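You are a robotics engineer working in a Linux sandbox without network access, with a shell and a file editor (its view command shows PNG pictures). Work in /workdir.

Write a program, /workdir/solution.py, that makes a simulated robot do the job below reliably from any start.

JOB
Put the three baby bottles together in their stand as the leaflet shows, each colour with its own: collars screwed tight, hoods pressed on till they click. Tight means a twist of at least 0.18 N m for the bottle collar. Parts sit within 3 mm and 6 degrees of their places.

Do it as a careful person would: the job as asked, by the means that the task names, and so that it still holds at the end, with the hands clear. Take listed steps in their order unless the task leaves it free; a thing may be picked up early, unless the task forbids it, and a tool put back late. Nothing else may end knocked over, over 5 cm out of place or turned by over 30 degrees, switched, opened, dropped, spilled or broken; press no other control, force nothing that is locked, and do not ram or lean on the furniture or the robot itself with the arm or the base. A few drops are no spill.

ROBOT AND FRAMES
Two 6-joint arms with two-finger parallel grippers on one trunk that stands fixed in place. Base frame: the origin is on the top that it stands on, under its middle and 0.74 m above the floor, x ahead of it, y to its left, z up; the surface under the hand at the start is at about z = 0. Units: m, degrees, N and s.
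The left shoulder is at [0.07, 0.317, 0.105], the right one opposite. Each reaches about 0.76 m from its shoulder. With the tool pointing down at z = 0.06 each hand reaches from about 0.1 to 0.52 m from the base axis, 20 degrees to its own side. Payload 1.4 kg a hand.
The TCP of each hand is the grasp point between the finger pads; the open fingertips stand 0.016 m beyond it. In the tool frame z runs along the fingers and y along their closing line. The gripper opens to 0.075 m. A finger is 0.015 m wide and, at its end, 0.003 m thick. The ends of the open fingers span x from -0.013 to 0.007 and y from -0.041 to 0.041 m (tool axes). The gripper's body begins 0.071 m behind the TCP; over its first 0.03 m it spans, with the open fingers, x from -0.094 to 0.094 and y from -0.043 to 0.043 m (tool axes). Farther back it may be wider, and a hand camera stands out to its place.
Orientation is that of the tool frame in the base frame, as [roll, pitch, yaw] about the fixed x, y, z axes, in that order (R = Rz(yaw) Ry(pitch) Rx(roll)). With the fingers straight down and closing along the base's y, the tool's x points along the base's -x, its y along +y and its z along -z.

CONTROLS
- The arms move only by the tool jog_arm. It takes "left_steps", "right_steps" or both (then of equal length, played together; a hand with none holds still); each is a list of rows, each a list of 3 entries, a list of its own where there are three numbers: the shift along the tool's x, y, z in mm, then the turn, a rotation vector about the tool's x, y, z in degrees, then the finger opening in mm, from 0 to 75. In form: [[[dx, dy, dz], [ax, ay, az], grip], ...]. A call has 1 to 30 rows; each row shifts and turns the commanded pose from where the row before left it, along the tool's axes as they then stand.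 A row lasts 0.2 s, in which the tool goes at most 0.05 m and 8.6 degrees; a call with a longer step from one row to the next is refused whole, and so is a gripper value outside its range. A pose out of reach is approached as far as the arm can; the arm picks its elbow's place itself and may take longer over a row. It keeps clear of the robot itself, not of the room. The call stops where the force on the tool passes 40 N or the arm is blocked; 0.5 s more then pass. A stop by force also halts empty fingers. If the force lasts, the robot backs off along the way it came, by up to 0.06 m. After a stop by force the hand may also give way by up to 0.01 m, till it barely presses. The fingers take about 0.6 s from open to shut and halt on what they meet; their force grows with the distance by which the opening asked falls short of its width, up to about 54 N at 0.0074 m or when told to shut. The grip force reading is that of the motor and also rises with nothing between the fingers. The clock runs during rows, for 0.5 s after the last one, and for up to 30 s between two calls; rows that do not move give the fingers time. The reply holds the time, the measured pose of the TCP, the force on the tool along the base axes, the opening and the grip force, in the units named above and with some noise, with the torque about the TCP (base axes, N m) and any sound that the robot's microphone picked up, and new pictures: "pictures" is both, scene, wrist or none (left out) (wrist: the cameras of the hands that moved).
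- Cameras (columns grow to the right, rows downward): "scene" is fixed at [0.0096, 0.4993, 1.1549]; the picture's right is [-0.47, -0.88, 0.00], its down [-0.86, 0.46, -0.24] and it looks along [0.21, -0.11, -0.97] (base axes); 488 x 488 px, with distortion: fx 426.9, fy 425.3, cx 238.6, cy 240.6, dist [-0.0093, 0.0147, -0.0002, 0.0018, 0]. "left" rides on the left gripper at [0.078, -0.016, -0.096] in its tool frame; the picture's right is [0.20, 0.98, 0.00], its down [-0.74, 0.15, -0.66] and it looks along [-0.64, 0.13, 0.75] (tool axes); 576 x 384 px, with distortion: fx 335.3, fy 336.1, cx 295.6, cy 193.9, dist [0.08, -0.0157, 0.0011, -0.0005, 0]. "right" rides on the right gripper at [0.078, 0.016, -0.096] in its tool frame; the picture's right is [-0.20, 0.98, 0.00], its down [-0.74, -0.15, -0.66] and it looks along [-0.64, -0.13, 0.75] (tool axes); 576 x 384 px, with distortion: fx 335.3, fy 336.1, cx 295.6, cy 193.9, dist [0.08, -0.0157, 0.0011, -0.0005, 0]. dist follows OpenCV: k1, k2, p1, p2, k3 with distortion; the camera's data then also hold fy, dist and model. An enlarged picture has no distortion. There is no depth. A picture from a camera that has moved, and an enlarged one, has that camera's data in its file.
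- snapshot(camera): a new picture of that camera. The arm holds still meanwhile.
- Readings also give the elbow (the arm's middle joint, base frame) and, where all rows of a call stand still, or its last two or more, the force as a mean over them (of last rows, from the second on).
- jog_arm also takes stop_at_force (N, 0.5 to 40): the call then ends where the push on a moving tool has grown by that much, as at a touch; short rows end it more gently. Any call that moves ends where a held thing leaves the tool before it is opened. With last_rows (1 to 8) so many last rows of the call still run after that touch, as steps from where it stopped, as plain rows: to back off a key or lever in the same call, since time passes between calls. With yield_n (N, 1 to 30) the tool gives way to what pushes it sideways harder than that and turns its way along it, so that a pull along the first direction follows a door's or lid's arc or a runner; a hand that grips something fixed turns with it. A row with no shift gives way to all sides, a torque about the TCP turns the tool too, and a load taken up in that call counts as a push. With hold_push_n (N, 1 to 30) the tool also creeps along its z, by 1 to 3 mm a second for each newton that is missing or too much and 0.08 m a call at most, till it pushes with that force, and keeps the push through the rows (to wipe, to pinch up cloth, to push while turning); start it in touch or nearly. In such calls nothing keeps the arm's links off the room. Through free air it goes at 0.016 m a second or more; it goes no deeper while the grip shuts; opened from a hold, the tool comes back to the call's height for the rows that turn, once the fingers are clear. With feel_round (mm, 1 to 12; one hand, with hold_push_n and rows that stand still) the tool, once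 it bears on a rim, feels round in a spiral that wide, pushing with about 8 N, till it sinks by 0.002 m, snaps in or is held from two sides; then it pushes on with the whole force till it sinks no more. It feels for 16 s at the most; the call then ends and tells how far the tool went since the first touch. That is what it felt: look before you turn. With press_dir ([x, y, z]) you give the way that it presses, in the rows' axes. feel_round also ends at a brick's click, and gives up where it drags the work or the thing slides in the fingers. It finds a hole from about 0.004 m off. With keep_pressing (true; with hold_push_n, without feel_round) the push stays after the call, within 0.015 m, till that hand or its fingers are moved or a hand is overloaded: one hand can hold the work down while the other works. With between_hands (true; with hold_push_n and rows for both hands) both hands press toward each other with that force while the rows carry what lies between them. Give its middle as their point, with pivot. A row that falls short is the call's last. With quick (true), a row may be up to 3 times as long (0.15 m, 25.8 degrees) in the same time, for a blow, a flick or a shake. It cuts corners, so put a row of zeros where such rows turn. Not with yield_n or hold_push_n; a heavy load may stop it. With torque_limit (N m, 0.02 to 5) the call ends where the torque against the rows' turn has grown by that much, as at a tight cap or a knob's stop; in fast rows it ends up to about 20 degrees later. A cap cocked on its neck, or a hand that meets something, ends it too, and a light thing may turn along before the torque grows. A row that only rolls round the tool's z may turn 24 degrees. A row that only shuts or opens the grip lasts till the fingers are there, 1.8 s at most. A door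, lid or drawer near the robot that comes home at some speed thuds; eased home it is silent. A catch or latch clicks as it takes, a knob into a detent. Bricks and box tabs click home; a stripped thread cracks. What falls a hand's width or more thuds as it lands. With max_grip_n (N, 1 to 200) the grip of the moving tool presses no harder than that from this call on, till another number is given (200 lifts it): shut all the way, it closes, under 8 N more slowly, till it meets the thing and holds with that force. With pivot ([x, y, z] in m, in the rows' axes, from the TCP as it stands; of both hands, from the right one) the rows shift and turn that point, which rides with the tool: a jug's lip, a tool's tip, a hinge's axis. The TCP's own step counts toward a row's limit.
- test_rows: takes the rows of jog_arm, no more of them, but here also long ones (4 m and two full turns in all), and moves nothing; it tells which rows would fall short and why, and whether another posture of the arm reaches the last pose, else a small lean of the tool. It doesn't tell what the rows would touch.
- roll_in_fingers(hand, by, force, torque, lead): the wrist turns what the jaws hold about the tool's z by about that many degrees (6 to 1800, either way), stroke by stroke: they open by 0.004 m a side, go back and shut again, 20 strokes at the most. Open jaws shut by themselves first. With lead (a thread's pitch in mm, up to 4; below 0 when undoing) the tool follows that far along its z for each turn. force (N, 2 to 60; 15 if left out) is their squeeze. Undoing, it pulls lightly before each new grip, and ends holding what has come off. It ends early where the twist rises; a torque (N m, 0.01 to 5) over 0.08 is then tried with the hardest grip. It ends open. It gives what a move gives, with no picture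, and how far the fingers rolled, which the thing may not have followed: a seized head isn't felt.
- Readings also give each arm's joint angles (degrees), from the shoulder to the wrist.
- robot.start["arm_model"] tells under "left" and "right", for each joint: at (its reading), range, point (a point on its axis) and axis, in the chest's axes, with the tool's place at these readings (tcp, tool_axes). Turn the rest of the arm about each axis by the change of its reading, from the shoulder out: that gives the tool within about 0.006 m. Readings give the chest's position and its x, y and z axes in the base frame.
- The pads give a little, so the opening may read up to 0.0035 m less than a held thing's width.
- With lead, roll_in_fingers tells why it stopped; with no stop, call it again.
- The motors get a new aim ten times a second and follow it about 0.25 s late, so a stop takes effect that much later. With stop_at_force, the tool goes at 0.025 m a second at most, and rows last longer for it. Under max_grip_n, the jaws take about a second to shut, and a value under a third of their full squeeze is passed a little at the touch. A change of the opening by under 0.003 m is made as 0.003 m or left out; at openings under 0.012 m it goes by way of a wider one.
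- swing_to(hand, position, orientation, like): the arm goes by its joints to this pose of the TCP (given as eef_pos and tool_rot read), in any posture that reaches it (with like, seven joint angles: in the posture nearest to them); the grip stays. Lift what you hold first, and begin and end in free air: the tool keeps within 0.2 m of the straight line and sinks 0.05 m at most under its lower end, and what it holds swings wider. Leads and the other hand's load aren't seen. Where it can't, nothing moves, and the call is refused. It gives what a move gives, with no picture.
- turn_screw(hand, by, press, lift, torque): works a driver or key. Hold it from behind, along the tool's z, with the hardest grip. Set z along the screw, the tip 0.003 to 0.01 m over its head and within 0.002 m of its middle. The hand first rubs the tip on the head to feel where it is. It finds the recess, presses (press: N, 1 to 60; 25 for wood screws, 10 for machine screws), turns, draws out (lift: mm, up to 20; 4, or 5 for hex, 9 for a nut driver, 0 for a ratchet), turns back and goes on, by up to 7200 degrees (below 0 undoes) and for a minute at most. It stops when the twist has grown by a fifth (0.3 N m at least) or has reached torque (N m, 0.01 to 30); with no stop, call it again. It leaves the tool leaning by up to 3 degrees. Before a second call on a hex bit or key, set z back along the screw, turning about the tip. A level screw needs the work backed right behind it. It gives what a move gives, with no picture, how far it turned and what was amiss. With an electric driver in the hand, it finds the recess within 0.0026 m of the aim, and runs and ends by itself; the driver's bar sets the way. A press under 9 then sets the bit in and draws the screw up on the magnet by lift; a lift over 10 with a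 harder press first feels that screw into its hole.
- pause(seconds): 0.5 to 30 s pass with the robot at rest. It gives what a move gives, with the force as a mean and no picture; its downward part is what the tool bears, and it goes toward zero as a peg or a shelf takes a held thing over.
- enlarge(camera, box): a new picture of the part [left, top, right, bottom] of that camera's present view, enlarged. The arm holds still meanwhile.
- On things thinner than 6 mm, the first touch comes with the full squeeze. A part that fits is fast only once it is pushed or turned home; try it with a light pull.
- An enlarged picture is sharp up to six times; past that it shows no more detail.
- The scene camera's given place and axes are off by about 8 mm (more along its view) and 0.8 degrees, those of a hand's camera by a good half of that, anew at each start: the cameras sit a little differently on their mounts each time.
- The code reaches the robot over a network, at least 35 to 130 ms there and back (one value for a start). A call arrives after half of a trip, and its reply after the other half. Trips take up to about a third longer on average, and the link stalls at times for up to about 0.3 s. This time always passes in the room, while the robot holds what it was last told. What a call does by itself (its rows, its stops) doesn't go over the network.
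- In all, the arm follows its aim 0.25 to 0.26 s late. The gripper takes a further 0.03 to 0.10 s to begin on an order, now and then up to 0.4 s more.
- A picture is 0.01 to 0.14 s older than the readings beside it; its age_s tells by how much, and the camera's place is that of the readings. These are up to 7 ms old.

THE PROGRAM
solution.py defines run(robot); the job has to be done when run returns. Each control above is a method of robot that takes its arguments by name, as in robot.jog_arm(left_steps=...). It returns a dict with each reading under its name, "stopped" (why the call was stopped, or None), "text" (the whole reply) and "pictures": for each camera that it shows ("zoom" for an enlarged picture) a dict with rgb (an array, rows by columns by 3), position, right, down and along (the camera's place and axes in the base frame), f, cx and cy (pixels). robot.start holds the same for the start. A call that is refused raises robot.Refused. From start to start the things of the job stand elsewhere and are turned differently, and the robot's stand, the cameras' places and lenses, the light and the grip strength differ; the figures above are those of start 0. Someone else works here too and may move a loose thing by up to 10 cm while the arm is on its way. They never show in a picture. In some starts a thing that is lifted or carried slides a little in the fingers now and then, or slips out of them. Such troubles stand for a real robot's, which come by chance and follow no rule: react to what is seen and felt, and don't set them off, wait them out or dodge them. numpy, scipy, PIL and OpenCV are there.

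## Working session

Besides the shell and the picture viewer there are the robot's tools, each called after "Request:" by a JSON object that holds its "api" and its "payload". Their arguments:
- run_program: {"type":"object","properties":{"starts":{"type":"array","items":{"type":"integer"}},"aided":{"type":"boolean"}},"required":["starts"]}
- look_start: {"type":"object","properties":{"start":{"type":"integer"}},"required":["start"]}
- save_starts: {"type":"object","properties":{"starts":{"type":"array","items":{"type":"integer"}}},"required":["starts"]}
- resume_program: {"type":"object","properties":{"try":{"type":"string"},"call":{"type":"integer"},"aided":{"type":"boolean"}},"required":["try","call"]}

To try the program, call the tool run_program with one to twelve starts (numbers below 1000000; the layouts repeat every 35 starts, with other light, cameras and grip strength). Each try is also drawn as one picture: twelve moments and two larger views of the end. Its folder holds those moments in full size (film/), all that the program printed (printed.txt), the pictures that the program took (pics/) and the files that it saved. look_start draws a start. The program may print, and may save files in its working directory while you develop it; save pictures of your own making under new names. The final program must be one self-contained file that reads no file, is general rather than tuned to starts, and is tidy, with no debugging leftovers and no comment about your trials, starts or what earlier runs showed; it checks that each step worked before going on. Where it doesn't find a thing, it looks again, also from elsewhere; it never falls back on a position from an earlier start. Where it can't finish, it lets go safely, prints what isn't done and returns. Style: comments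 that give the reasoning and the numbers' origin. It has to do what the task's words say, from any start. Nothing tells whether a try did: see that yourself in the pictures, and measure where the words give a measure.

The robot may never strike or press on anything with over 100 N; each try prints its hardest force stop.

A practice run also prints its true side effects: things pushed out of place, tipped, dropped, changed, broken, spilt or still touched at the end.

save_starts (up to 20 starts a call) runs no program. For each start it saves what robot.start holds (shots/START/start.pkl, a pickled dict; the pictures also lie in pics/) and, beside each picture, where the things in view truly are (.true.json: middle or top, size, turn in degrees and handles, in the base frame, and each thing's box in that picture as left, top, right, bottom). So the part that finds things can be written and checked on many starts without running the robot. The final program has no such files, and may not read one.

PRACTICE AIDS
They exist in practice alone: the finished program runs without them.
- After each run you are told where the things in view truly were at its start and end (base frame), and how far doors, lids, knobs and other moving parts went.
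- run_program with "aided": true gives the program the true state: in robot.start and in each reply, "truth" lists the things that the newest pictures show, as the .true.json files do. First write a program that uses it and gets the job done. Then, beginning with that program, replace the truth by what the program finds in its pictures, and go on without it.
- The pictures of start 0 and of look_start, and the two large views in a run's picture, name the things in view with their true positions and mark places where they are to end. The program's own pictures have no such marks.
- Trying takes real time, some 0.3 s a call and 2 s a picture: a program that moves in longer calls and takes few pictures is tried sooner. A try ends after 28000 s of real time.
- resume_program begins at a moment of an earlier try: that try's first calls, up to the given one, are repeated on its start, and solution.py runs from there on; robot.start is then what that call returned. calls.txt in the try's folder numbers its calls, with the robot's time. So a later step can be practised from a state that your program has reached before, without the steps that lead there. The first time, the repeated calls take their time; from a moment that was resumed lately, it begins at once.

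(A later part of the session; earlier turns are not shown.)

Request:
{"api": "run_program", "payload": {"starts": [2024,2025,2026,2027,2028,2029,2030,2031,2032,2033,2034,2043]}}

```text
start 2024: the program ran to its end; ended at 1314 s after 790 calls; force stops 0; side effects: none; picture: runs/042_start2024/film.png
truly, at the start (base frame, m): bottle stand middle [0.378, 0.036, 0.016], turned -4.0 degrees; baby bottle middle [0.375, 0.45, 0.063], turned -90.0 degrees; bottle vent middle [0.182, 0.323, 0.012], turned -134.0 degrees; bottle teat middle [0.174, 0.433, 0.019], turned 118.0 degrees; baby bottle middle [0.439, 0.287, 0.063], turned -126.0 degrees; bottle vent middle [0.375, 0.373, 0.05], turned -90.0 degrees; bottle teat middle [0.549, 0.33, 0.023], turned 72.0 degrees; baby bottle middle [0.302, 0.479, 0.063], turned 171.0 degrees; bottle vent middle [0.534, 0.405, 0.017], turned -161.0 degrees; bottle teat middle [0.521, 0.256, 0.024], turned -147.0 degrees; bottle collar middle [0.315, -0.195, 0.022], turned -79.0 degrees; teat hood middle [0.34, -0.348, 0.032], turned 61.0 degrees; bottle collar middle [0.238, -0.163, 0.022], turned -15.0 degrees; teat hood middle [0.422, -0.276, 0.032], turned 92.0 degrees; bottle collar middle [0.471, -0.367, 0.022], turned -161.0 degrees; teat hood middle [0.256, -0.309, 0.032], turned 172.0 degrees
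truly, at the end (base frame, m): bottle stand middle [0.379, 0.036, 0.016], turned -4.0 degrees; baby bottle middle [0.291, 0.042, 0.064], turned -137.0 degrees; bottle vent middle [0.467, 0.029, 0.09], turned -55.0 degrees; bottle teat middle [0.38, 0.036, 0.146], turned 70.0 degrees; baby bottle middle [0.38, 0.036, 0.064], turned 176.0 degrees; bottle teat middle [0.468, 0.029, 0.146], turned -22.0 degrees; baby bottle middle [0.467, 0.03, 0.064], turned 62.0 degrees; bottle vent middle [0.38, 0.036, 0.09], turned 25.0 degrees; bottle collar middle [0.291, 0.042, 0.12], turned -168.0 degrees; teat hood middle [0.291, 0.042, 0.15], turned 154.0 degrees; bottle collar middle [0.38, 0.036, 0.12], turned -105.0 degrees; teat hood middle [0.38, 0.036, 0.15], turned 142.0 degrees; bottle collar middle [0.467, 0.03, 0.12], turned 71.0 degrees; teat hood middle [0.467, 0.03, 0.15], turned 122.0 degrees; drying board middle [0.374, 0.385, 0.022], turned -90.0 degrees; drying board middle [0.346, -0.253, 0.004], turned -99.0 degrees
green bottle placed
pink bottle placed
yellow bottle placed
blue vent placed
trouble: the left arm was out of reach
blue vent placed
blue vent placed
beige teat placed
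beige teat placed
trouble: the grip on the beige teat failed at 10 mm
beige teat placed
green collar placed
pink collar placed
yellow collar placed
green collar tight
pink collar tight
yellow collar tight
green hood placed
pink hood placed
yellow hood placed
green hood clicked
pink hood clicked
yellow hood clicked
green bottle done
pink bottle done
yellow bottle done

start 2025: the program ran to its end; ended at 1349 s after 751 calls; force stops 0; side effects: none; picture: runs/042_start2025/film.png
truly, at the start (base frame, m): bottle stand middle [0.425, 0.161, 0.016], turned 54.0 degrees; baby bottle middle [0.401, 0.582, 0.063], turned 147.0 degrees; bottle vent middle [0.225, 0.418, 0.016], turned -77.0 degrees; bottle teat middle [0.079, 0.451, 0.019], turned 138.0 degrees; baby bottle middle [0.527, 0.578, 0.063], turned 23.0 degrees; bottle vent middle [0.317, 0.441, 0.02], turned 148.0 degrees; bottle teat middle [0.423, 0.371, 0.027], turned -95.0 degrees; baby bottle middle [0.259, 0.687, 0.026], turned 6.0 degrees; bottle vent middle [0.424, 0.5, 0.02], turned 162.0 degrees; bottle teat middle [0.512, 0.354, 0.024], turned 147.0 degrees; bottle collar middle [0.547, -0.094, 0.02], turned -153.0 degrees; teat hood middle [0.365, -0.062, 0.032], turned -158.0 degrees; bottle collar middle [0.268, -0.153, 0.022], turned -19.0 degrees; teat hood middle [0.438, -0.28, 0.029], turned 169.0 degrees; bottle collar middle [0.446, -0.118, 0.022], turned 120.0 degrees; teat hood middle [0.286, -0.262, 0.032], turned 175.0 degrees
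truly, at the end (base frame, m): bottle stand middle [0.426, 0.161, 0.016], turned 53.0 degrees; baby bottle middle [0.374, 0.09, 0.064], turned 0.0 degrees; baby bottle middle [0.426, 0.161, 0.064], turned -39.0 degrees; baby bottle middle [0.479, 0.231, 0.064], turned -134.0 degrees; bottle collar middle [0.374, 0.09, 0.12], turned 132.0 degrees; teat hood middle [0.374, 0.09, 0.15], turned -140.0 degrees; bottle collar middle [0.426, 0.161, 0.12], turned -79.0 degrees; teat hood middle [0.426, 0.161, 0.15], turned -76.0 degrees; bottle collar middle [0.479, 0.231, 0.12], turned 49.0 degrees; teat hood middle [0.479, 0.231, 0.15], turned -160.0 degrees; drying board middle [0.376, 0.485, 0.022], turned -90.0 degrees; drip dish middle [0.095, 0.865, 0.023], turned -90.0 degrees
green bottle placed
pink bottle placed
yellow bottle placed
blue vent placed
blue vent placed
blue vent placed
beige teat placed
beige teat placed
beige teat placed
green collar placed
pink collar placed
yellow collar placed
green collar tight
pink collar tight
yellow collar tight
green hood placed
pink hood placed
yellow hood placed
green hood clicked
pink hood clicked
yellow hood clicked
green bottle done
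pink bottle done
yellow bottle done

start 2026: the program ran to its end; ended at 1376 s after 786 calls; force stops 0; side effects: none; picture: runs/042_start2026/film.png
truly, at the start (base frame, m): bottle stand middle [0.296, -0.042, 0.016], turned 123.0 degrees; baby bottle middle [0.336, 0.366, 0.063], turned -92.0 degrees; bottle vent middle [0.173, 0.161, 0.012], turned 167.0 degrees; bottle teat middle [0.245, 0.174, 0.024], turned -51.0 degrees; baby bottle middle [0.581, 0.34, 0.026], turned 93.0 degrees; bottle vent middle [0.437, 0.204, 0.02], turned -125.0 degrees; bottle teat middle [0.315, 0.324, 0.027], turned -116.0 degrees; baby bottle middle [0.254, 0.397, 0.063], turned 44.0 degrees; bottle vent middle [0.401, 0.384, 0.02], turned 57.0 degrees; bottle teat middle [0.547, 0.412, 0.019], turned 113.0 degrees; bottle collar middle [0.323, -0.468, 0.02], turned -148.0 degrees; teat hood middle [0.32, -0.287, 0.032], turned -32.0 degrees; bottle collar middle [0.211, -0.242, 0.021], turned 129.0 degrees; teat hood middle [0.463, -0.21, 0.03], turned 71.0 degrees; bottle collar middle [0.41, -0.307, 0.022], turned 168.0 degrees; drying board middle [0.37, -0.34, 0.004], turned -89.0 degrees
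truly, at the end (base frame, m): bottle stand middle [0.297, -0.041, 0.016], turned 123.0 degrees; baby bottle middle [0.344, -0.115, 0.064], turned 116.0 degrees; bottle vent middle [0.249, 0.033, 0.09], turned -132.0 degrees; bottle teat middle [0.297, -0.041, 0.146], turned -94.0 degrees; baby bottle middle [0.297, -0.042, 0.064], turned 31.0 degrees; bottle vent middle [0.297, -0.041, 0.09], turned -86.0 degrees; bottle teat middle [0.344, -0.115, 0.146], turned 161.0 degrees; baby bottle middle [0.249, 0.033, 0.064], turned -18.0 degrees; bottle vent middle [0.344, -0.115, 0.09], turned -80.0 degrees; bottle collar middle [0.344, -0.115, 0.12], turned 169.0 degrees; teat hood middle [0.344, -0.115, 0.15], turned -78.0 degrees; bottle collar middle [0.297, -0.042, 0.12], turned 58.0 degrees; teat hood middle [0.297, -0.042, 0.15], turned 34.0 degrees; bottle collar middle [0.249, 0.033, 0.12], turned 107.0 degrees; teat hood middle [0.249, 0.033, 0.15], turned -93.0 degrees; drip dish middle [0.095, 0.665, 0.023], turned -90.0 degrees
pink bottle placed
yellow bottle placed
green bottle placed
blue vent placed
pink bottle placed
blue vent placed
blue vent placed
beige teat placed
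beige teat placed
beige teat placed
green collar placed
pink collar placed
yellow collar placed
green collar tight
pink collar tight
yellow collar tight
green hood placed
trouble: the right arm was stopped in row 7 (right hand): the held thing left the tool; the commanded pose is now the measured one
yellow hood placed
pink hood placed
green hood clicked
pink hood clicked
yellow hood clicked
green bottle done
pink bottle done
yellow bottle done

start 2027: the program ran to its end; ended at 1330 s after 749 calls; force stops 0; side effects: none; picture: runs/042_start2027/film.png
truly, at the start (base frame, m): bottle stand middle [0.406, 0.252, 0.016], turned 50.0 degrees; baby bottle middle [0.341, 0.601, 0.063], turned -114.0 degrees; bottle vent middle [0.228, 0.591, 0.016], turned -78.0 degrees; bottle teat middle [0.103, 0.585, 0.019], turned 147.0 degrees; baby bottle middle [0.615, 0.696, 0.026], turned 90.0 degrees; bottle vent middle [0.484, 0.494, 0.02], turned -66.0 degrees; bottle teat middle [0.341, 0.508, 0.027], turned 77.0 degrees; baby bottle middle [0.269, 0.38, 0.026], turned -7.0 degrees; bottle vent middle [0.513, 0.583, 0.02], turned -154.0 degrees; bottle teat middle [0.444, 0.67, 0.027], turned 109.0 degrees; bottle collar middle [0.467, -0.022, 0.022], turned 170.0 degrees; teat hood middle [0.473, -0.176, 0.028], turned 38.0 degrees; bottle collar middle [0.159, -0.048, 0.014], turned 65.0 degrees; teat hood middle [0.368, -0.16, 0.032], turned 19.0 degrees; bottle collar middle [0.326, 0.013, 0.022], turned 100.0 degrees; teat hood middle [0.269, -0.166, 0.032], turned -164.0 degrees
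truly, at the end (base frame, m): bottle stand middle [0.407, 0.252, 0.016], turned 50.0 degrees; baby bottle middle [0.35, 0.185, 0.064], turned -164.0 degrees; baby bottle middle [0.407, 0.252, 0.064], turned -23.0 degrees; baby bottle middle [0.465, 0.319, 0.064], turned -104.0 degrees; bottle collar middle [0.35, 0.185, 0.12], turned 75.0 degrees; teat hood middle [0.35, 0.185, 0.15], turned 156.0 degrees; bottle collar middle [0.407, 0.252, 0.12], turned -6.0 degrees; teat hood middle [0.407, 0.252, 0.15], turned 58.0 degrees; bottle collar middle [0.465, 0.319, 0.12], turned -100.0 degrees; teat hood middle [0.465, 0.319, 0.15], turned -80.0 degrees; drying board middle [0.375, 0.585, 0.022], turned -90.0 degrees
pink bottle placed
yellow bottle placed
green bottle placed
blue vent placed
blue vent placed
blue vent placed
beige teat placed
beige teat placed
trouble: the left arm was stopped in row 1 (left hand): the held thing left the tool; the commanded pose is now the measured one
beige teat placed
green collar placed
pink collar placed
yellow collar placed
green collar tight
pink collar tight
yellow collar tight
green hood placed
pink hood placed
yellow hood placed
green hood clicked
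pink hood clicked
yellow hood clicked
green bottle done
pink bottle done
yellow bottle done

start 2028: the program ran to its end; ended at 1309 s after 756 calls; force stops 0; side effects: none; picture: runs/042_start2028/film.png
truly, at the start (base frame, m): bottle stand middle [0.423, -0.255, 0.016], turned -113.0 degrees; baby bottle middle [0.355, 0.178, 0.063], turned -49.0 degrees; bottle vent middle [0.279, -0.03, 0.016], turned 44.0 degrees; bottle teat middle [0.178, 0.08, 0.019], turned -31.0 degrees; baby bottle middle [0.445, 0.17, 0.063], turned 101.0 degrees; bottle vent middle [0.555, 0.129, 0.017], turned -56.0 degrees; baby bottle middle [0.152, -0.049, 0.055], turned -115.0 degrees; bottle vent middle [0.444, 0.088, 0.02], turned 121.0 degrees; bottle teat middle [0.505, -0.016, 0.027], turned 60.0 degrees; bottle collar middle [0.478, -0.508, 0.022], turned -161.0 degrees; teat hood middle [0.479, -0.674, 0.03], turned -47.0 degrees; bottle collar middle [0.151, -0.591, 0.014], turned -20.0 degrees; teat hood middle [0.502, -0.586, 0.032], turned -99.0 degrees; bottle collar middle [0.395, -0.506, 0.022], turned 45.0 degrees; teat hood middle [0.301, -0.599, 0.032], turned 31.0 degrees; drying board middle [0.375, 0.085, 0.022], turned -90.0 degrees
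truly, at the end (base frame, m): bottle stand middle [0.424, -0.255, 0.016], turned -113.0 degrees; baby bottle middle [0.459, -0.174, 0.064], turned -120.0 degrees; bottle teat middle [0.389, -0.336, 0.146], turned -153.0 degrees; baby bottle middle [0.424, -0.255, 0.064], turned 47.0 degrees; bottle vent middle [0.459, -0.173, 0.09], turned -83.0 degrees; bottle teat middle [0.459, -0.173, 0.146], turned -19.0 degrees; bottle collar middle [0.459, -0.174, 0.12], turned 96.0 degrees; teat hood middle [0.459, -0.174, 0.15], turned 59.0 degrees; bottle collar middle [0.424, -0.255, 0.12], turned -26.0 degrees; teat hood middle [0.424, -0.255, 0.15], turned -35.0 degrees; bottle collar middle [0.39, -0.336, 0.12], turned -11.0 degrees; teat hood middle [0.39, -0.336, 0.15], turned 103.0 degrees; drip dish middle [0.095, 0.465, 0.023], turned -90.0 degrees; wooden knob middle [0.008, 0.465, 0.028], turned -90.0 degrees; drying board middle [0.055, 0.51, 0.004], turned -90.0 degrees; yellow towel middle [0.284, 0.496, 0.015], its own corners [[0.179, 0.369, 0.001], [0.37, 0.378, 0.002], [0.381, 0.619, 0.001], [0.188, 0.613, 0.001]], 33% lying open
green bottle placed
pink bottle placed
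yellow bottle placed
blue vent placed
blue vent placed
blue vent placed
trouble: the right arm was stopped in row 7 (right hand): the held thing left the tool; the commanded pose is now the measured one
beige teat placed
beige teat placed
beige teat placed
green collar placed
pink collar placed
yellow collar placed
green collar tight
pink collar tight
yellow collar tight
green hood placed
pink hood placed
yellow hood placed
green hood clicked
pink hood clicked
yellow hood clicked
green bottle done
pink bottle done
yellow bottle done

start 2029: the program ran to its end; ended at 1223 s after 745 calls; force stops 0; side effects: none; picture: runs/042_start2029/film.png
truly, at the start (base frame, m): bottle stand middle [0.354, 0.158, 0.016], turned 125.0 degrees; baby bottle middle [0.343, 0.554, 0.063], turned 123.0 degrees; bottle vent middle [0.143, 0.438, 0.012], turned 134.0 degrees; bottle teat middle [0.208, 0.352, 0.019], turned 177.0 degrees; baby bottle middle [0.483, 0.59, 0.063], turned 173.0 degrees; bottle vent middle [0.288, 0.417, 0.02], turned 71.0 degrees; bottle teat middle [0.392, 0.471, 0.027], turned -151.0 degrees; baby bottle middle [0.253, 0.596, 0.063], turned 158.0 degrees; bottle teat middle [0.436, 0.359, 0.023], turned 145.0 degrees; bottle collar middle [0.513, -0.106, 0.022], turned -102.0 degrees; teat hood middle [0.374, -0.225, 0.032], turned 44.0 degrees; bottle collar middle [0.23, -0.057, 0.022], turned -48.0 degrees; teat hood middle [0.494, -0.258, 0.032], turned -171.0 degrees; teat hood middle [0.233, -0.233, 0.032], turned -17.0 degrees; drying board middle [0.386, -0.15, 0.004], turned -88.0 degrees; drying board middle [0.357, 0.494, 0.022], turned -91.0 degrees
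truly, at the end (base frame, m): bottle stand middle [0.354, 0.158, 0.016], turned 125.0 degrees; baby bottle middle [0.406, 0.086, 0.064], turned 44.0 degrees; baby bottle middle [0.355, 0.157, 0.064], turned 71.0 degrees; bottle vent middle [0.406, 0.086, 0.09], turned 32.0 degrees; baby bottle middle [0.304, 0.23, 0.064], turned -107.0 degrees; bottle vent middle [0.355, 0.158, 0.09], turned 102.0 degrees; bottle collar middle [0.406, 0.086, 0.12], turned 166.0 degrees; teat hood middle [0.406, 0.086, 0.15], turned 124.0 degrees; bottle collar middle [0.355, 0.157, 0.12], turned -127.0 degrees; teat hood middle [0.355, 0.157, 0.15], turned -143.0 degrees; bottle collar middle [0.304, 0.23, 0.12], turned 126.0 degrees; teat hood middle [0.304, 0.23, 0.15], turned 31.0 degrees; drying board middle [0.357, 0.494, 0.022], turned -91.0 degrees; drip dish middle [0.095, 0.865, 0.023], turned -90.0 degrees; wooden knob middle [0.008, 0.865, 0.028], turned -90.0 degrees
green bottle placed
pink bottle placed
yellow bottle placed
blue vent placed
blue vent placed
blue vent placed
beige teat placed
beige teat placed
beige teat placed
green collar placed
pink collar placed
yellow collar placed
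green collar tight
pink collar tight
yellow collar tight
green hood placed
pink hood placed
yellow hood placed
green hood clicked
pink hood clicked
yellow hood clicked
green bottle done
pink bottle done
yellow bottle done

start 2030: the program ran to its end; ended at 1439 s after 814 calls; force stops 0; side effects: none; picture: runs/042_start2030/film.png
truly, at the start (base frame, m): bottle stand middle [0.337, 0.267, 0.016], turned 121.0 degrees; baby bottle middle [0.331, 0.673, 0.063], turned 135.0 degrees; bottle vent middle [0.236, 0.507, 0.02], turned -145.0 degrees; bottle teat middle [0.188, 0.723, 0.023], turned -23.0 degrees; baby bottle middle [0.569, 0.601, 0.026], turned 82.0 degrees; bottle vent middle [0.307, 0.524, 0.02], turned 27.0 degrees; bottle teat middle [0.427, 0.466, 0.027], turned 158.0 degrees; baby bottle middle [0.089, 0.481, 0.055], turned -1.0 degrees; bottle vent middle [0.45, 0.707, 0.016], turned 119.0 degrees; bottle teat middle [0.4, 0.543, 0.027], turned -141.0 degrees; bottle collar middle [0.457, 0.007, 0.022], turned -13.0 degrees; teat hood middle [0.317, -0.183, 0.029], turned 140.0 degrees; bottle collar middle [0.163, -0.026, 0.02], turned 31.0 degrees; teat hood middle [0.405, -0.125, 0.032], turned -81.0 degrees; bottle collar middle [0.325, 0.0, 0.022], turned -107.0 degrees; teat hood middle [0.245, -0.059, 0.032], turned -102.0 degrees
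truly, at the end (base frame, m): bottle stand middle [0.338, 0.267, 0.016], turned 121.0 degrees; baby bottle middle [0.384, 0.192, 0.064], turned 34.0 degrees; bottle vent middle [0.384, 0.193, 0.09], turned 131.0 degrees; baby bottle middle [0.338, 0.268, 0.064], turned 118.0 degrees; baby bottle middle [0.292, 0.342, 0.064], turned -135.0 degrees; bottle collar middle [0.384, 0.192, 0.12], turned -106.0 degrees; teat hood middle [0.384, 0.192, 0.15], turned -160.0 degrees; bottle collar middle [0.338, 0.268, 0.12], turned 53.0 degrees; teat hood middle [0.338, 0.268, 0.15], turned -44.0 degrees; bottle collar middle [0.292, 0.342, 0.12], turned -170.0 degrees; teat hood middle [0.292, 0.342, 0.15], turned -32.0 degrees; drying board middle [0.33, 0.59, 0.022], turned -89.0 degrees
pink bottle placed
yellow bottle placed
green bottle placed
blue vent placed
blue vent placed
blue vent placed
beige teat placed
beige teat placed
beige teat placed
green collar placed
pink collar placed
yellow collar placed
green collar tight
pink collar tight
yellow collar tight
green hood placed
pink hood placed
yellow hood placed
green hood clicked
pink hood clicked
yellow hood clicked
green bottle done
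pink bottle done
yellow bottle done

start 2031: the program ran to its end; ended at 1393 s after 788 calls; force stops 0; side effects: none; picture: runs/042_start2031/film.png
truly, at the start (base frame, m): bottle stand middle [0.311, -0.221, 0.016], turned -153.0 degrees; baby bottle middle [0.315, 0.039, 0.063], turned -84.0 degrees; bottle vent middle [0.245, -0.053, 0.017], turned 168.0 degrees; bottle teat middle [0.202, 0.136, 0.023], turned 79.0 degrees; baby bottle middle [0.455, 0.182, 0.063], turned 14.0 degrees; bottle vent middle [0.325, -0.038, 0.017], turned -119.0 degrees; bottle teat middle [0.392, 0.021, 0.027], turned 151.0 degrees; baby bottle middle [0.206, 0.277, 0.026], turned 4.0 degrees; bottle vent middle [0.465, 0.014, 0.02], turned -56.0 degrees; bottle teat middle [0.53, -0.002, 0.027], turned -52.0 degrees; bottle collar middle [0.48, -0.435, 0.022], turned -71.0 degrees; teat hood middle [0.375, -0.646, 0.032], turned 25.0 degrees; bottle collar middle [0.276, -0.575, 0.022], turned 8.0 degrees; teat hood middle [0.449, -0.54, 0.032], turned 101.0 degrees; bottle collar middle [0.4, -0.426, 0.021], turned -10.0 degrees; teat hood middle [0.185, -0.662, 0.028], turned 166.0 degrees
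truly, at the end (base frame, m): bottle stand middle [0.311, -0.221, 0.016], turned -153.0 degrees; baby bottle middle [0.39, -0.181, 0.064], turned -140.0 degrees; bottle vent middle [0.234, -0.26, 0.09], turned 58.0 degrees; bottle teat middle [0.391, -0.182, 0.146], turned -96.0 degrees; baby bottle middle [0.312, -0.221, 0.064], turned -54.0 degrees; bottle vent middle [0.391, -0.181, 0.09], turned 12.0 degrees; bottle teat middle [0.312, -0.221, 0.146], turned 111.0 degrees; baby bottle middle [0.234, -0.26, 0.064], turned 93.0 degrees; bottle vent middle [0.312, -0.221, 0.09], turned 91.0 degrees; bottle teat middle [0.234, -0.26, 0.146], turned -111.0 degrees; bottle collar middle [0.39, -0.181, 0.12], turned -160.0 degrees; teat hood middle [0.39, -0.181, 0.15], turned 81.0 degrees; bottle collar middle [0.312, -0.221, 0.12], turned -40.0 degrees; teat hood middle [0.312, -0.221, 0.15], turned 146.0 degrees; bottle collar middle [0.234, -0.26, 0.12], turned 141.0 degrees; teat hood middle [0.234, -0.26, 0.15], turned -90.0 degrees
green bottle placed
pink bottle placed
yellow bottle placed
trouble: the blue vent is no longer where it was
blue vent placed
blue vent placed
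blue vent placed
beige teat placed
beige teat placed
beige teat placed
green collar placed
pink collar placed
yellow collar placed
green collar tight
pink collar tight
yellow collar tight
green hood placed
pink hood placed
yellow hood placed
green hood clicked
pink hood clicked
yellow hood clicked
green bottle done
pink bottle done
yellow bottle done

start 2032: the program ran to its end; ended at 1388 s after 827 calls; force stops 0; side effects: none; picture: runs/042_start2032/film.png
truly, at the start (base frame, m): bottle stand middle [0.374, 0.225, 0.016], turned -72.0 degrees; baby bottle middle [0.31, 0.734, 0.026], turned 2.0 degrees; bottle vent middle [0.114, 0.434, 0.012], turned 172.0 degrees; bottle teat middle [0.187, 0.473, 0.027], turned -59.0 degrees; baby bottle middle [0.565, 0.492, 0.026], turned 93.0 degrees; bottle vent middle [0.397, 0.605, 0.02], turned -7.0 degrees; bottle teat middle [0.369, 0.449, 0.027], turned 28.0 degrees; baby bottle middle [0.076, 0.549, 0.026], turned -82.0 degrees; bottle vent middle [0.291, 0.452, 0.02], turned 163.0 degrees; bottle teat middle [0.461, 0.417, 0.027], turned -118.0 degrees; bottle collar middle [0.462, -0.045, 0.022], turned -46.0 degrees; teat hood middle [0.322, -0.051, 0.032], turned -173.0 degrees; bottle collar middle [0.19, -0.038, 0.022], turned -113.0 degrees; teat hood middle [0.329, 0.018, 0.032], turned 86.0 degrees; bottle collar middle [0.312, -0.23, 0.019], turned -67.0 degrees; teat hood middle [0.179, -0.166, 0.032], turned 163.0 degrees
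truly, at the end (base frame, m): bottle stand middle [0.374, 0.225, 0.016], turned -72.0 degrees; baby bottle middle [0.347, 0.309, 0.064], turned -80.0 degrees; baby bottle middle [0.374, 0.224, 0.064], turned 159.0 degrees; bottle vent middle [0.348, 0.31, 0.09], turned -28.0 degrees; baby bottle middle [0.401, 0.141, 0.064], turned 35.0 degrees; bottle collar middle [0.347, 0.309, 0.12], turned -121.0 degrees; teat hood middle [0.347, 0.309, 0.15], turned -118.0 degrees; bottle collar middle [0.374, 0.224, 0.12], turned -179.0 degrees; teat hood middle [0.374, 0.224, 0.15], turned 155.0 degrees; bottle collar middle [0.401, 0.141, 0.12], turned -85.0 degrees; teat hood middle [0.401, 0.141, 0.15], turned -165.0 degrees; drying board middle [0.325, 0.535, 0.022], turned -90.0 degrees
yellow bottle placed
pink bottle placed
green bottle placed
blue vent placed
blue vent placed
blue vent placed
trouble: the grip on the beige teat failed at 9 mm
beige teat placed
beige teat placed
beige teat placed
green collar placed
pink collar placed
yellow collar placed
green collar tight
pink collar tight
yellow collar tight
green hood placed
pink hood placed
yellow hood placed
green hood clicked
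pink hood clicked
yellow hood clicked
green bottle done
pink bottle done
yellow bottle done

start 2033: the program ran to its end; ended at 1353 s after 820 calls; force stops 0; side effects: none; picture: runs/042_start2033/film.png
truly, at the start (base frame, m): bottle stand middle [0.36, 0.314, 0.016], turned -13.0 degrees; baby bottle middle [0.412, 0.64, 0.063], turned 19.0 degrees; bottle vent middle [0.222, 0.485, 0.016], turned -101.0 degrees; bottle teat middle [0.205, 0.667, 0.023], turned 18.0 degrees; baby bottle middle [0.486, 0.648, 0.063], turned -92.0 degrees; bottle vent middle [0.559, 0.589, 0.017], turned -142.0 degrees; bottle teat middle [0.329, 0.718, 0.024], turned 109.0 degrees; baby bottle middle [0.074, 0.458, 0.055], turned 178.0 degrees; bottle vent middle [0.445, 0.783, 0.012], turned -147.0 degrees; bottle teat middle [0.452, 0.504, 0.027], turned -115.0 degrees; bottle collar middle [0.524, 0.059, 0.022], turned 92.0 degrees; teat hood middle [0.344, -0.173, 0.029], turned 89.0 degrees; bottle collar middle [0.224, 0.062, 0.021], turned 26.0 degrees; teat hood middle [0.41, -0.169, 0.03], turned 1.0 degrees; bottle collar middle [0.419, 0.04, 0.022], turned -160.0 degrees; teat hood middle [0.239, -0.18, 0.028], turned 41.0 degrees
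truly, at the end (base frame, m): bottle stand middle [0.36, 0.314, 0.016], turned -13.0 degrees; baby bottle middle [0.275, 0.333, 0.064], turned -95.0 degrees; baby bottle middle [0.36, 0.314, 0.064], turned -149.0 degrees; baby bottle middle [0.446, 0.295, 0.064], turned 86.0 degrees; bottle collar middle [0.446, 0.295, 0.12], turned 102.0 degrees; teat hood middle [0.446, 0.295, 0.15], turned 124.0 degrees; drying board middle [0.378, 0.586, 0.022], turned -92.0 degrees
green bottle placed
pink bottle placed
yellow bottle placed
blue vent placed
blue vent placed
trouble: the grip on the blue vent failed at 0 mm
blue vent placed
beige teat placed
beige teat placed
beige teat placed
green collar placed
pink collar placed
yellow collar placed
green collar tight
pink collar tight
yellow collar tight
pink hood placed
yellow hood placed
green hood placed
green hood clicked
pink hood clicked
yellow hood clicked
green bottle done
pink bottle done
yellow bottle done

start 2034: the program ran to its end; ended at 2712 s after 1553 calls; force stops 0; side effects: none; picture: runs/042_start2034/film.png
truly, at the start (base frame, m): bottle stand middle [0.312, 0.228, 0.016], turned 19.0 degrees; baby bottle middle [0.622, 0.563, 0.026], turned 98.0 degrees; bottle vent middle [0.203, 0.614, 0.017], turned 90.0 degrees; bottle teat middle [0.111, 0.497, 0.019], turned -24.0 degrees; baby bottle middle [0.349, 0.788, 0.026], turned -173.0 degrees; bottle vent middle [0.305, 0.569, 0.02], turned 9.0 degrees; bottle teat middle [0.429, 0.683, 0.027], turned 124.0 degrees; baby bottle middle [0.254, 0.787, 0.026], turned -8.0 degrees; bottle vent middle [0.513, 0.469, 0.016], turned 38.0 degrees; bottle teat middle [0.413, 0.622, 0.027], turned -90.0 degrees; bottle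 collar middle [0.495, 0.075, 0.02], turned 41.0 degrees; teat hood middle [0.466, -0.18, 0.03], turned 60.0 degrees; teat hood middle [0.347, -0.154, 0.032], turned 25.0 degrees; bottle collar middle [0.376, -0.048, 0.022], turned 113.0 degrees; teat hood middle [0.247, -0.162, 0.03], turned 89.0 degrees; leaflet middle [0.668, 0.269, 0.133], turned -90.0 degrees
truly, at the end (base frame, m): bottle stand middle [0.348, 0.23, 0.016], turned 21.0 degrees; baby bottle middle [0.335, 0.362, 0.055], turned -132.0 degrees; bottle vent middle [0.487, 0.362, 0.082], turned 157.0 degrees; bottle teat middle [0.111, 0.497, 0.019], turned -24.0 degrees; baby bottle middle [0.427, 0.152, 0.055], turned -33.0 degrees; bottle vent middle [0.183, 0.41, 0.042], turned -138.0 degrees; baby bottle middle [0.487, 0.362, 0.055], turned -101.0 degrees; bottle vent middle [0.335, 0.363, 0.082], turned 177.0 degrees; bottle teat middle [0.279, 0.418, 0.011], turned -30.0 degrees; bottle collar middle [0.495, 0.075, 0.02], turned 41.0 degrees; teat hood middle [0.466, -0.18, 0.03], turned 60.0 degrees; bottle collar middle [0.209, 0.022, 0.02], turned -127.0 degrees; teat hood middle [0.347, -0.154, 0.032], turned 25.0 degrees; bottle collar middle [0.376, -0.048, 0.022], turned 113.0 degrees; teat hood middle [0.247, -0.162, 0.03], turned 89.0 degrees; drying board middle [0.379, 0.586, 0.022], turned -89.0 degrees
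no place to put the blue vent down
trouble: no place to put the blue vent down
trouble: no place to put the blue vent down
trouble: no place to put the blue vent down
trouble: no place to put the blue vent down
trouble: no place to put the blue vent down
trouble: no place to put the blue vent down
trouble: no place to put the blue vent down
trouble: no grip on the pink bottle, and no way to push it
trouble: the pink ring is no longer where it was
trouble: the pink ring is no longer where it was
trouble: the pink ring is no longer where it was
trouble: the pink ring is no longer where it was
trouble: the pink ring is no longer where it was
trouble: the pink ring is no longer where it was
trouble: the left arm was stopped in row 6 (left hand): the held thing left the tool; the commanded pose is now the measured one
trouble: the pink ring is no longer where it was
trouble: the pink ring is no longer where it was
trouble: the left arm was stopped in row 7 (left hand): the held thing left the tool; the commanded pose is now the measured one
trouble: the yellow ring is no longer where it was
trouble: the green ring is no longer where it was
trouble: the green ring is no longer where it was
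trouble: the pink ring is no longer where it was
trouble: the yellow ring is no longer where it was
trouble: the green ring is no longer where it was
trouble: the pink ring is no longer where it was
trouble: the yellow ring is no longer where it was
trouble: the green ring is no longer where it was
trouble: the right arm was stopped in row 20 (right hand): the held thing left the tool; the commanded pose is now the measured one
trouble: the pink ring is no longer where it was
trouble: the yellow ring is no longer where it was
trouble: the green ring is no longer where it was
trouble: the pink ring is no longer where it was
trouble: the yellow ring is no longer where it was
trouble: the green ring is no longer where it was
trouble: the pink ring is no longer where it was
trouble: the yellow ring is no longer where it was
trouble: the green ring is no longer where it was
trouble: the pink ring is no longer where it was
trouble: the yellow ring is no longer where it was
trouble: the green ring is no longer where it was
trouble: the pink ring is no longer where it was
trouble: the yellow ring is no longer where it was
not done: the green bottle, from fitting the bottle on
not done: the pink bottle, from fitting the bottle on
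not done: the yellow bottle, from fitting the bottle on

start 2043: the program ran to its end; ended at 1587 s after 977 calls; force stops 0; side effects: none; picture: runs/042_start2043/film.png
truly, at the start (base frame, m): bottle stand middle [0.262, 0.272, 0.016], turned 158.0 degrees; baby bottle middle [0.279, 0.787, 0.026], turned 178.0 degrees; bottle vent middle [0.096, 0.506, 0.017], turned 108.0 degrees; bottle teat middle [0.008, 0.533, 0.019], turned -7.0 degrees; baby bottle middle [0.417, 0.588, 0.063], turned -80.0 degrees; bottle vent middle [0.29, 0.613, 0.02], turned 73.0 degrees; bottle teat middle [0.339, 0.524, 0.027], turned -27.0 degrees; baby bottle middle [0.156, 0.69, 0.063], turned -60.0 degrees; bottle vent middle [0.419, 0.712, 0.016], turned 115.0 degrees; bottle teat middle [0.261, 0.454, 0.022], turned 102.0 degrees; bottle collar middle [0.379, 0.067, 0.019], turned 9.0 degrees; teat hood middle [0.363, -0.143, 0.032], turned 111.0 degrees; bottle collar middle [0.157, 0.063, 0.022], turned 4.0 degrees; teat hood middle [0.373, -0.011, 0.032], turned 168.0 degrees; bottle collar middle [0.283, 0.03, 0.022], turned 83.0 degrees; teat hood middle [0.102, -0.104, 0.032], turned 49.0 degrees
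truly, at the end (base frame, m): bottle stand middle [0.262, 0.272, 0.016], turned 158.0 degrees; baby bottle middle [0.344, 0.239, 0.064], turned 175.0 degrees; bottle vent middle [0.181, 0.305, 0.09], turned 156.0 degrees; baby bottle middle [0.263, 0.272, 0.064], turned -94.0 degrees; bottle vent middle [0.263, 0.272, 0.09], turned 144.0 degrees; baby bottle middle [0.181, 0.305, 0.064], turned -117.0 degrees; bottle vent middle [0.344, 0.239, 0.09], turned 148.0 degrees; bottle collar middle [0.344, 0.239, 0.12], turned -160.0 degrees; teat hood middle [0.344, 0.239, 0.15], turned 164.0 degrees; bottle collar middle [0.263, 0.272, 0.12], turned 40.0 degrees; teat hood middle [0.263, 0.272, 0.15], turned -161.0 degrees; bottle collar middle [0.181, 0.306, 0.12], turned 30.0 degrees; teat hood middle [0.181, 0.306, 0.15], turned -153.0 degrees; drying board middle [0.275, 0.593, 0.022], turned -92.0 degrees
green bottle placed
yellow bottle placed
pink bottle placed
blue vent placed
blue vent placed
blue vent placed
beige teat placed
beige teat placed
beige teat placed
green collar placed
pink collar placed
yellow collar placed
green collar tight
pink collar tight
yellow collar tight
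green hood placed
pink hood placed
yellow hood placed
green hood clicked
pink hood clicked
yellow hood clicked
green bottle done
pink bottle done
yellow bottle done
```

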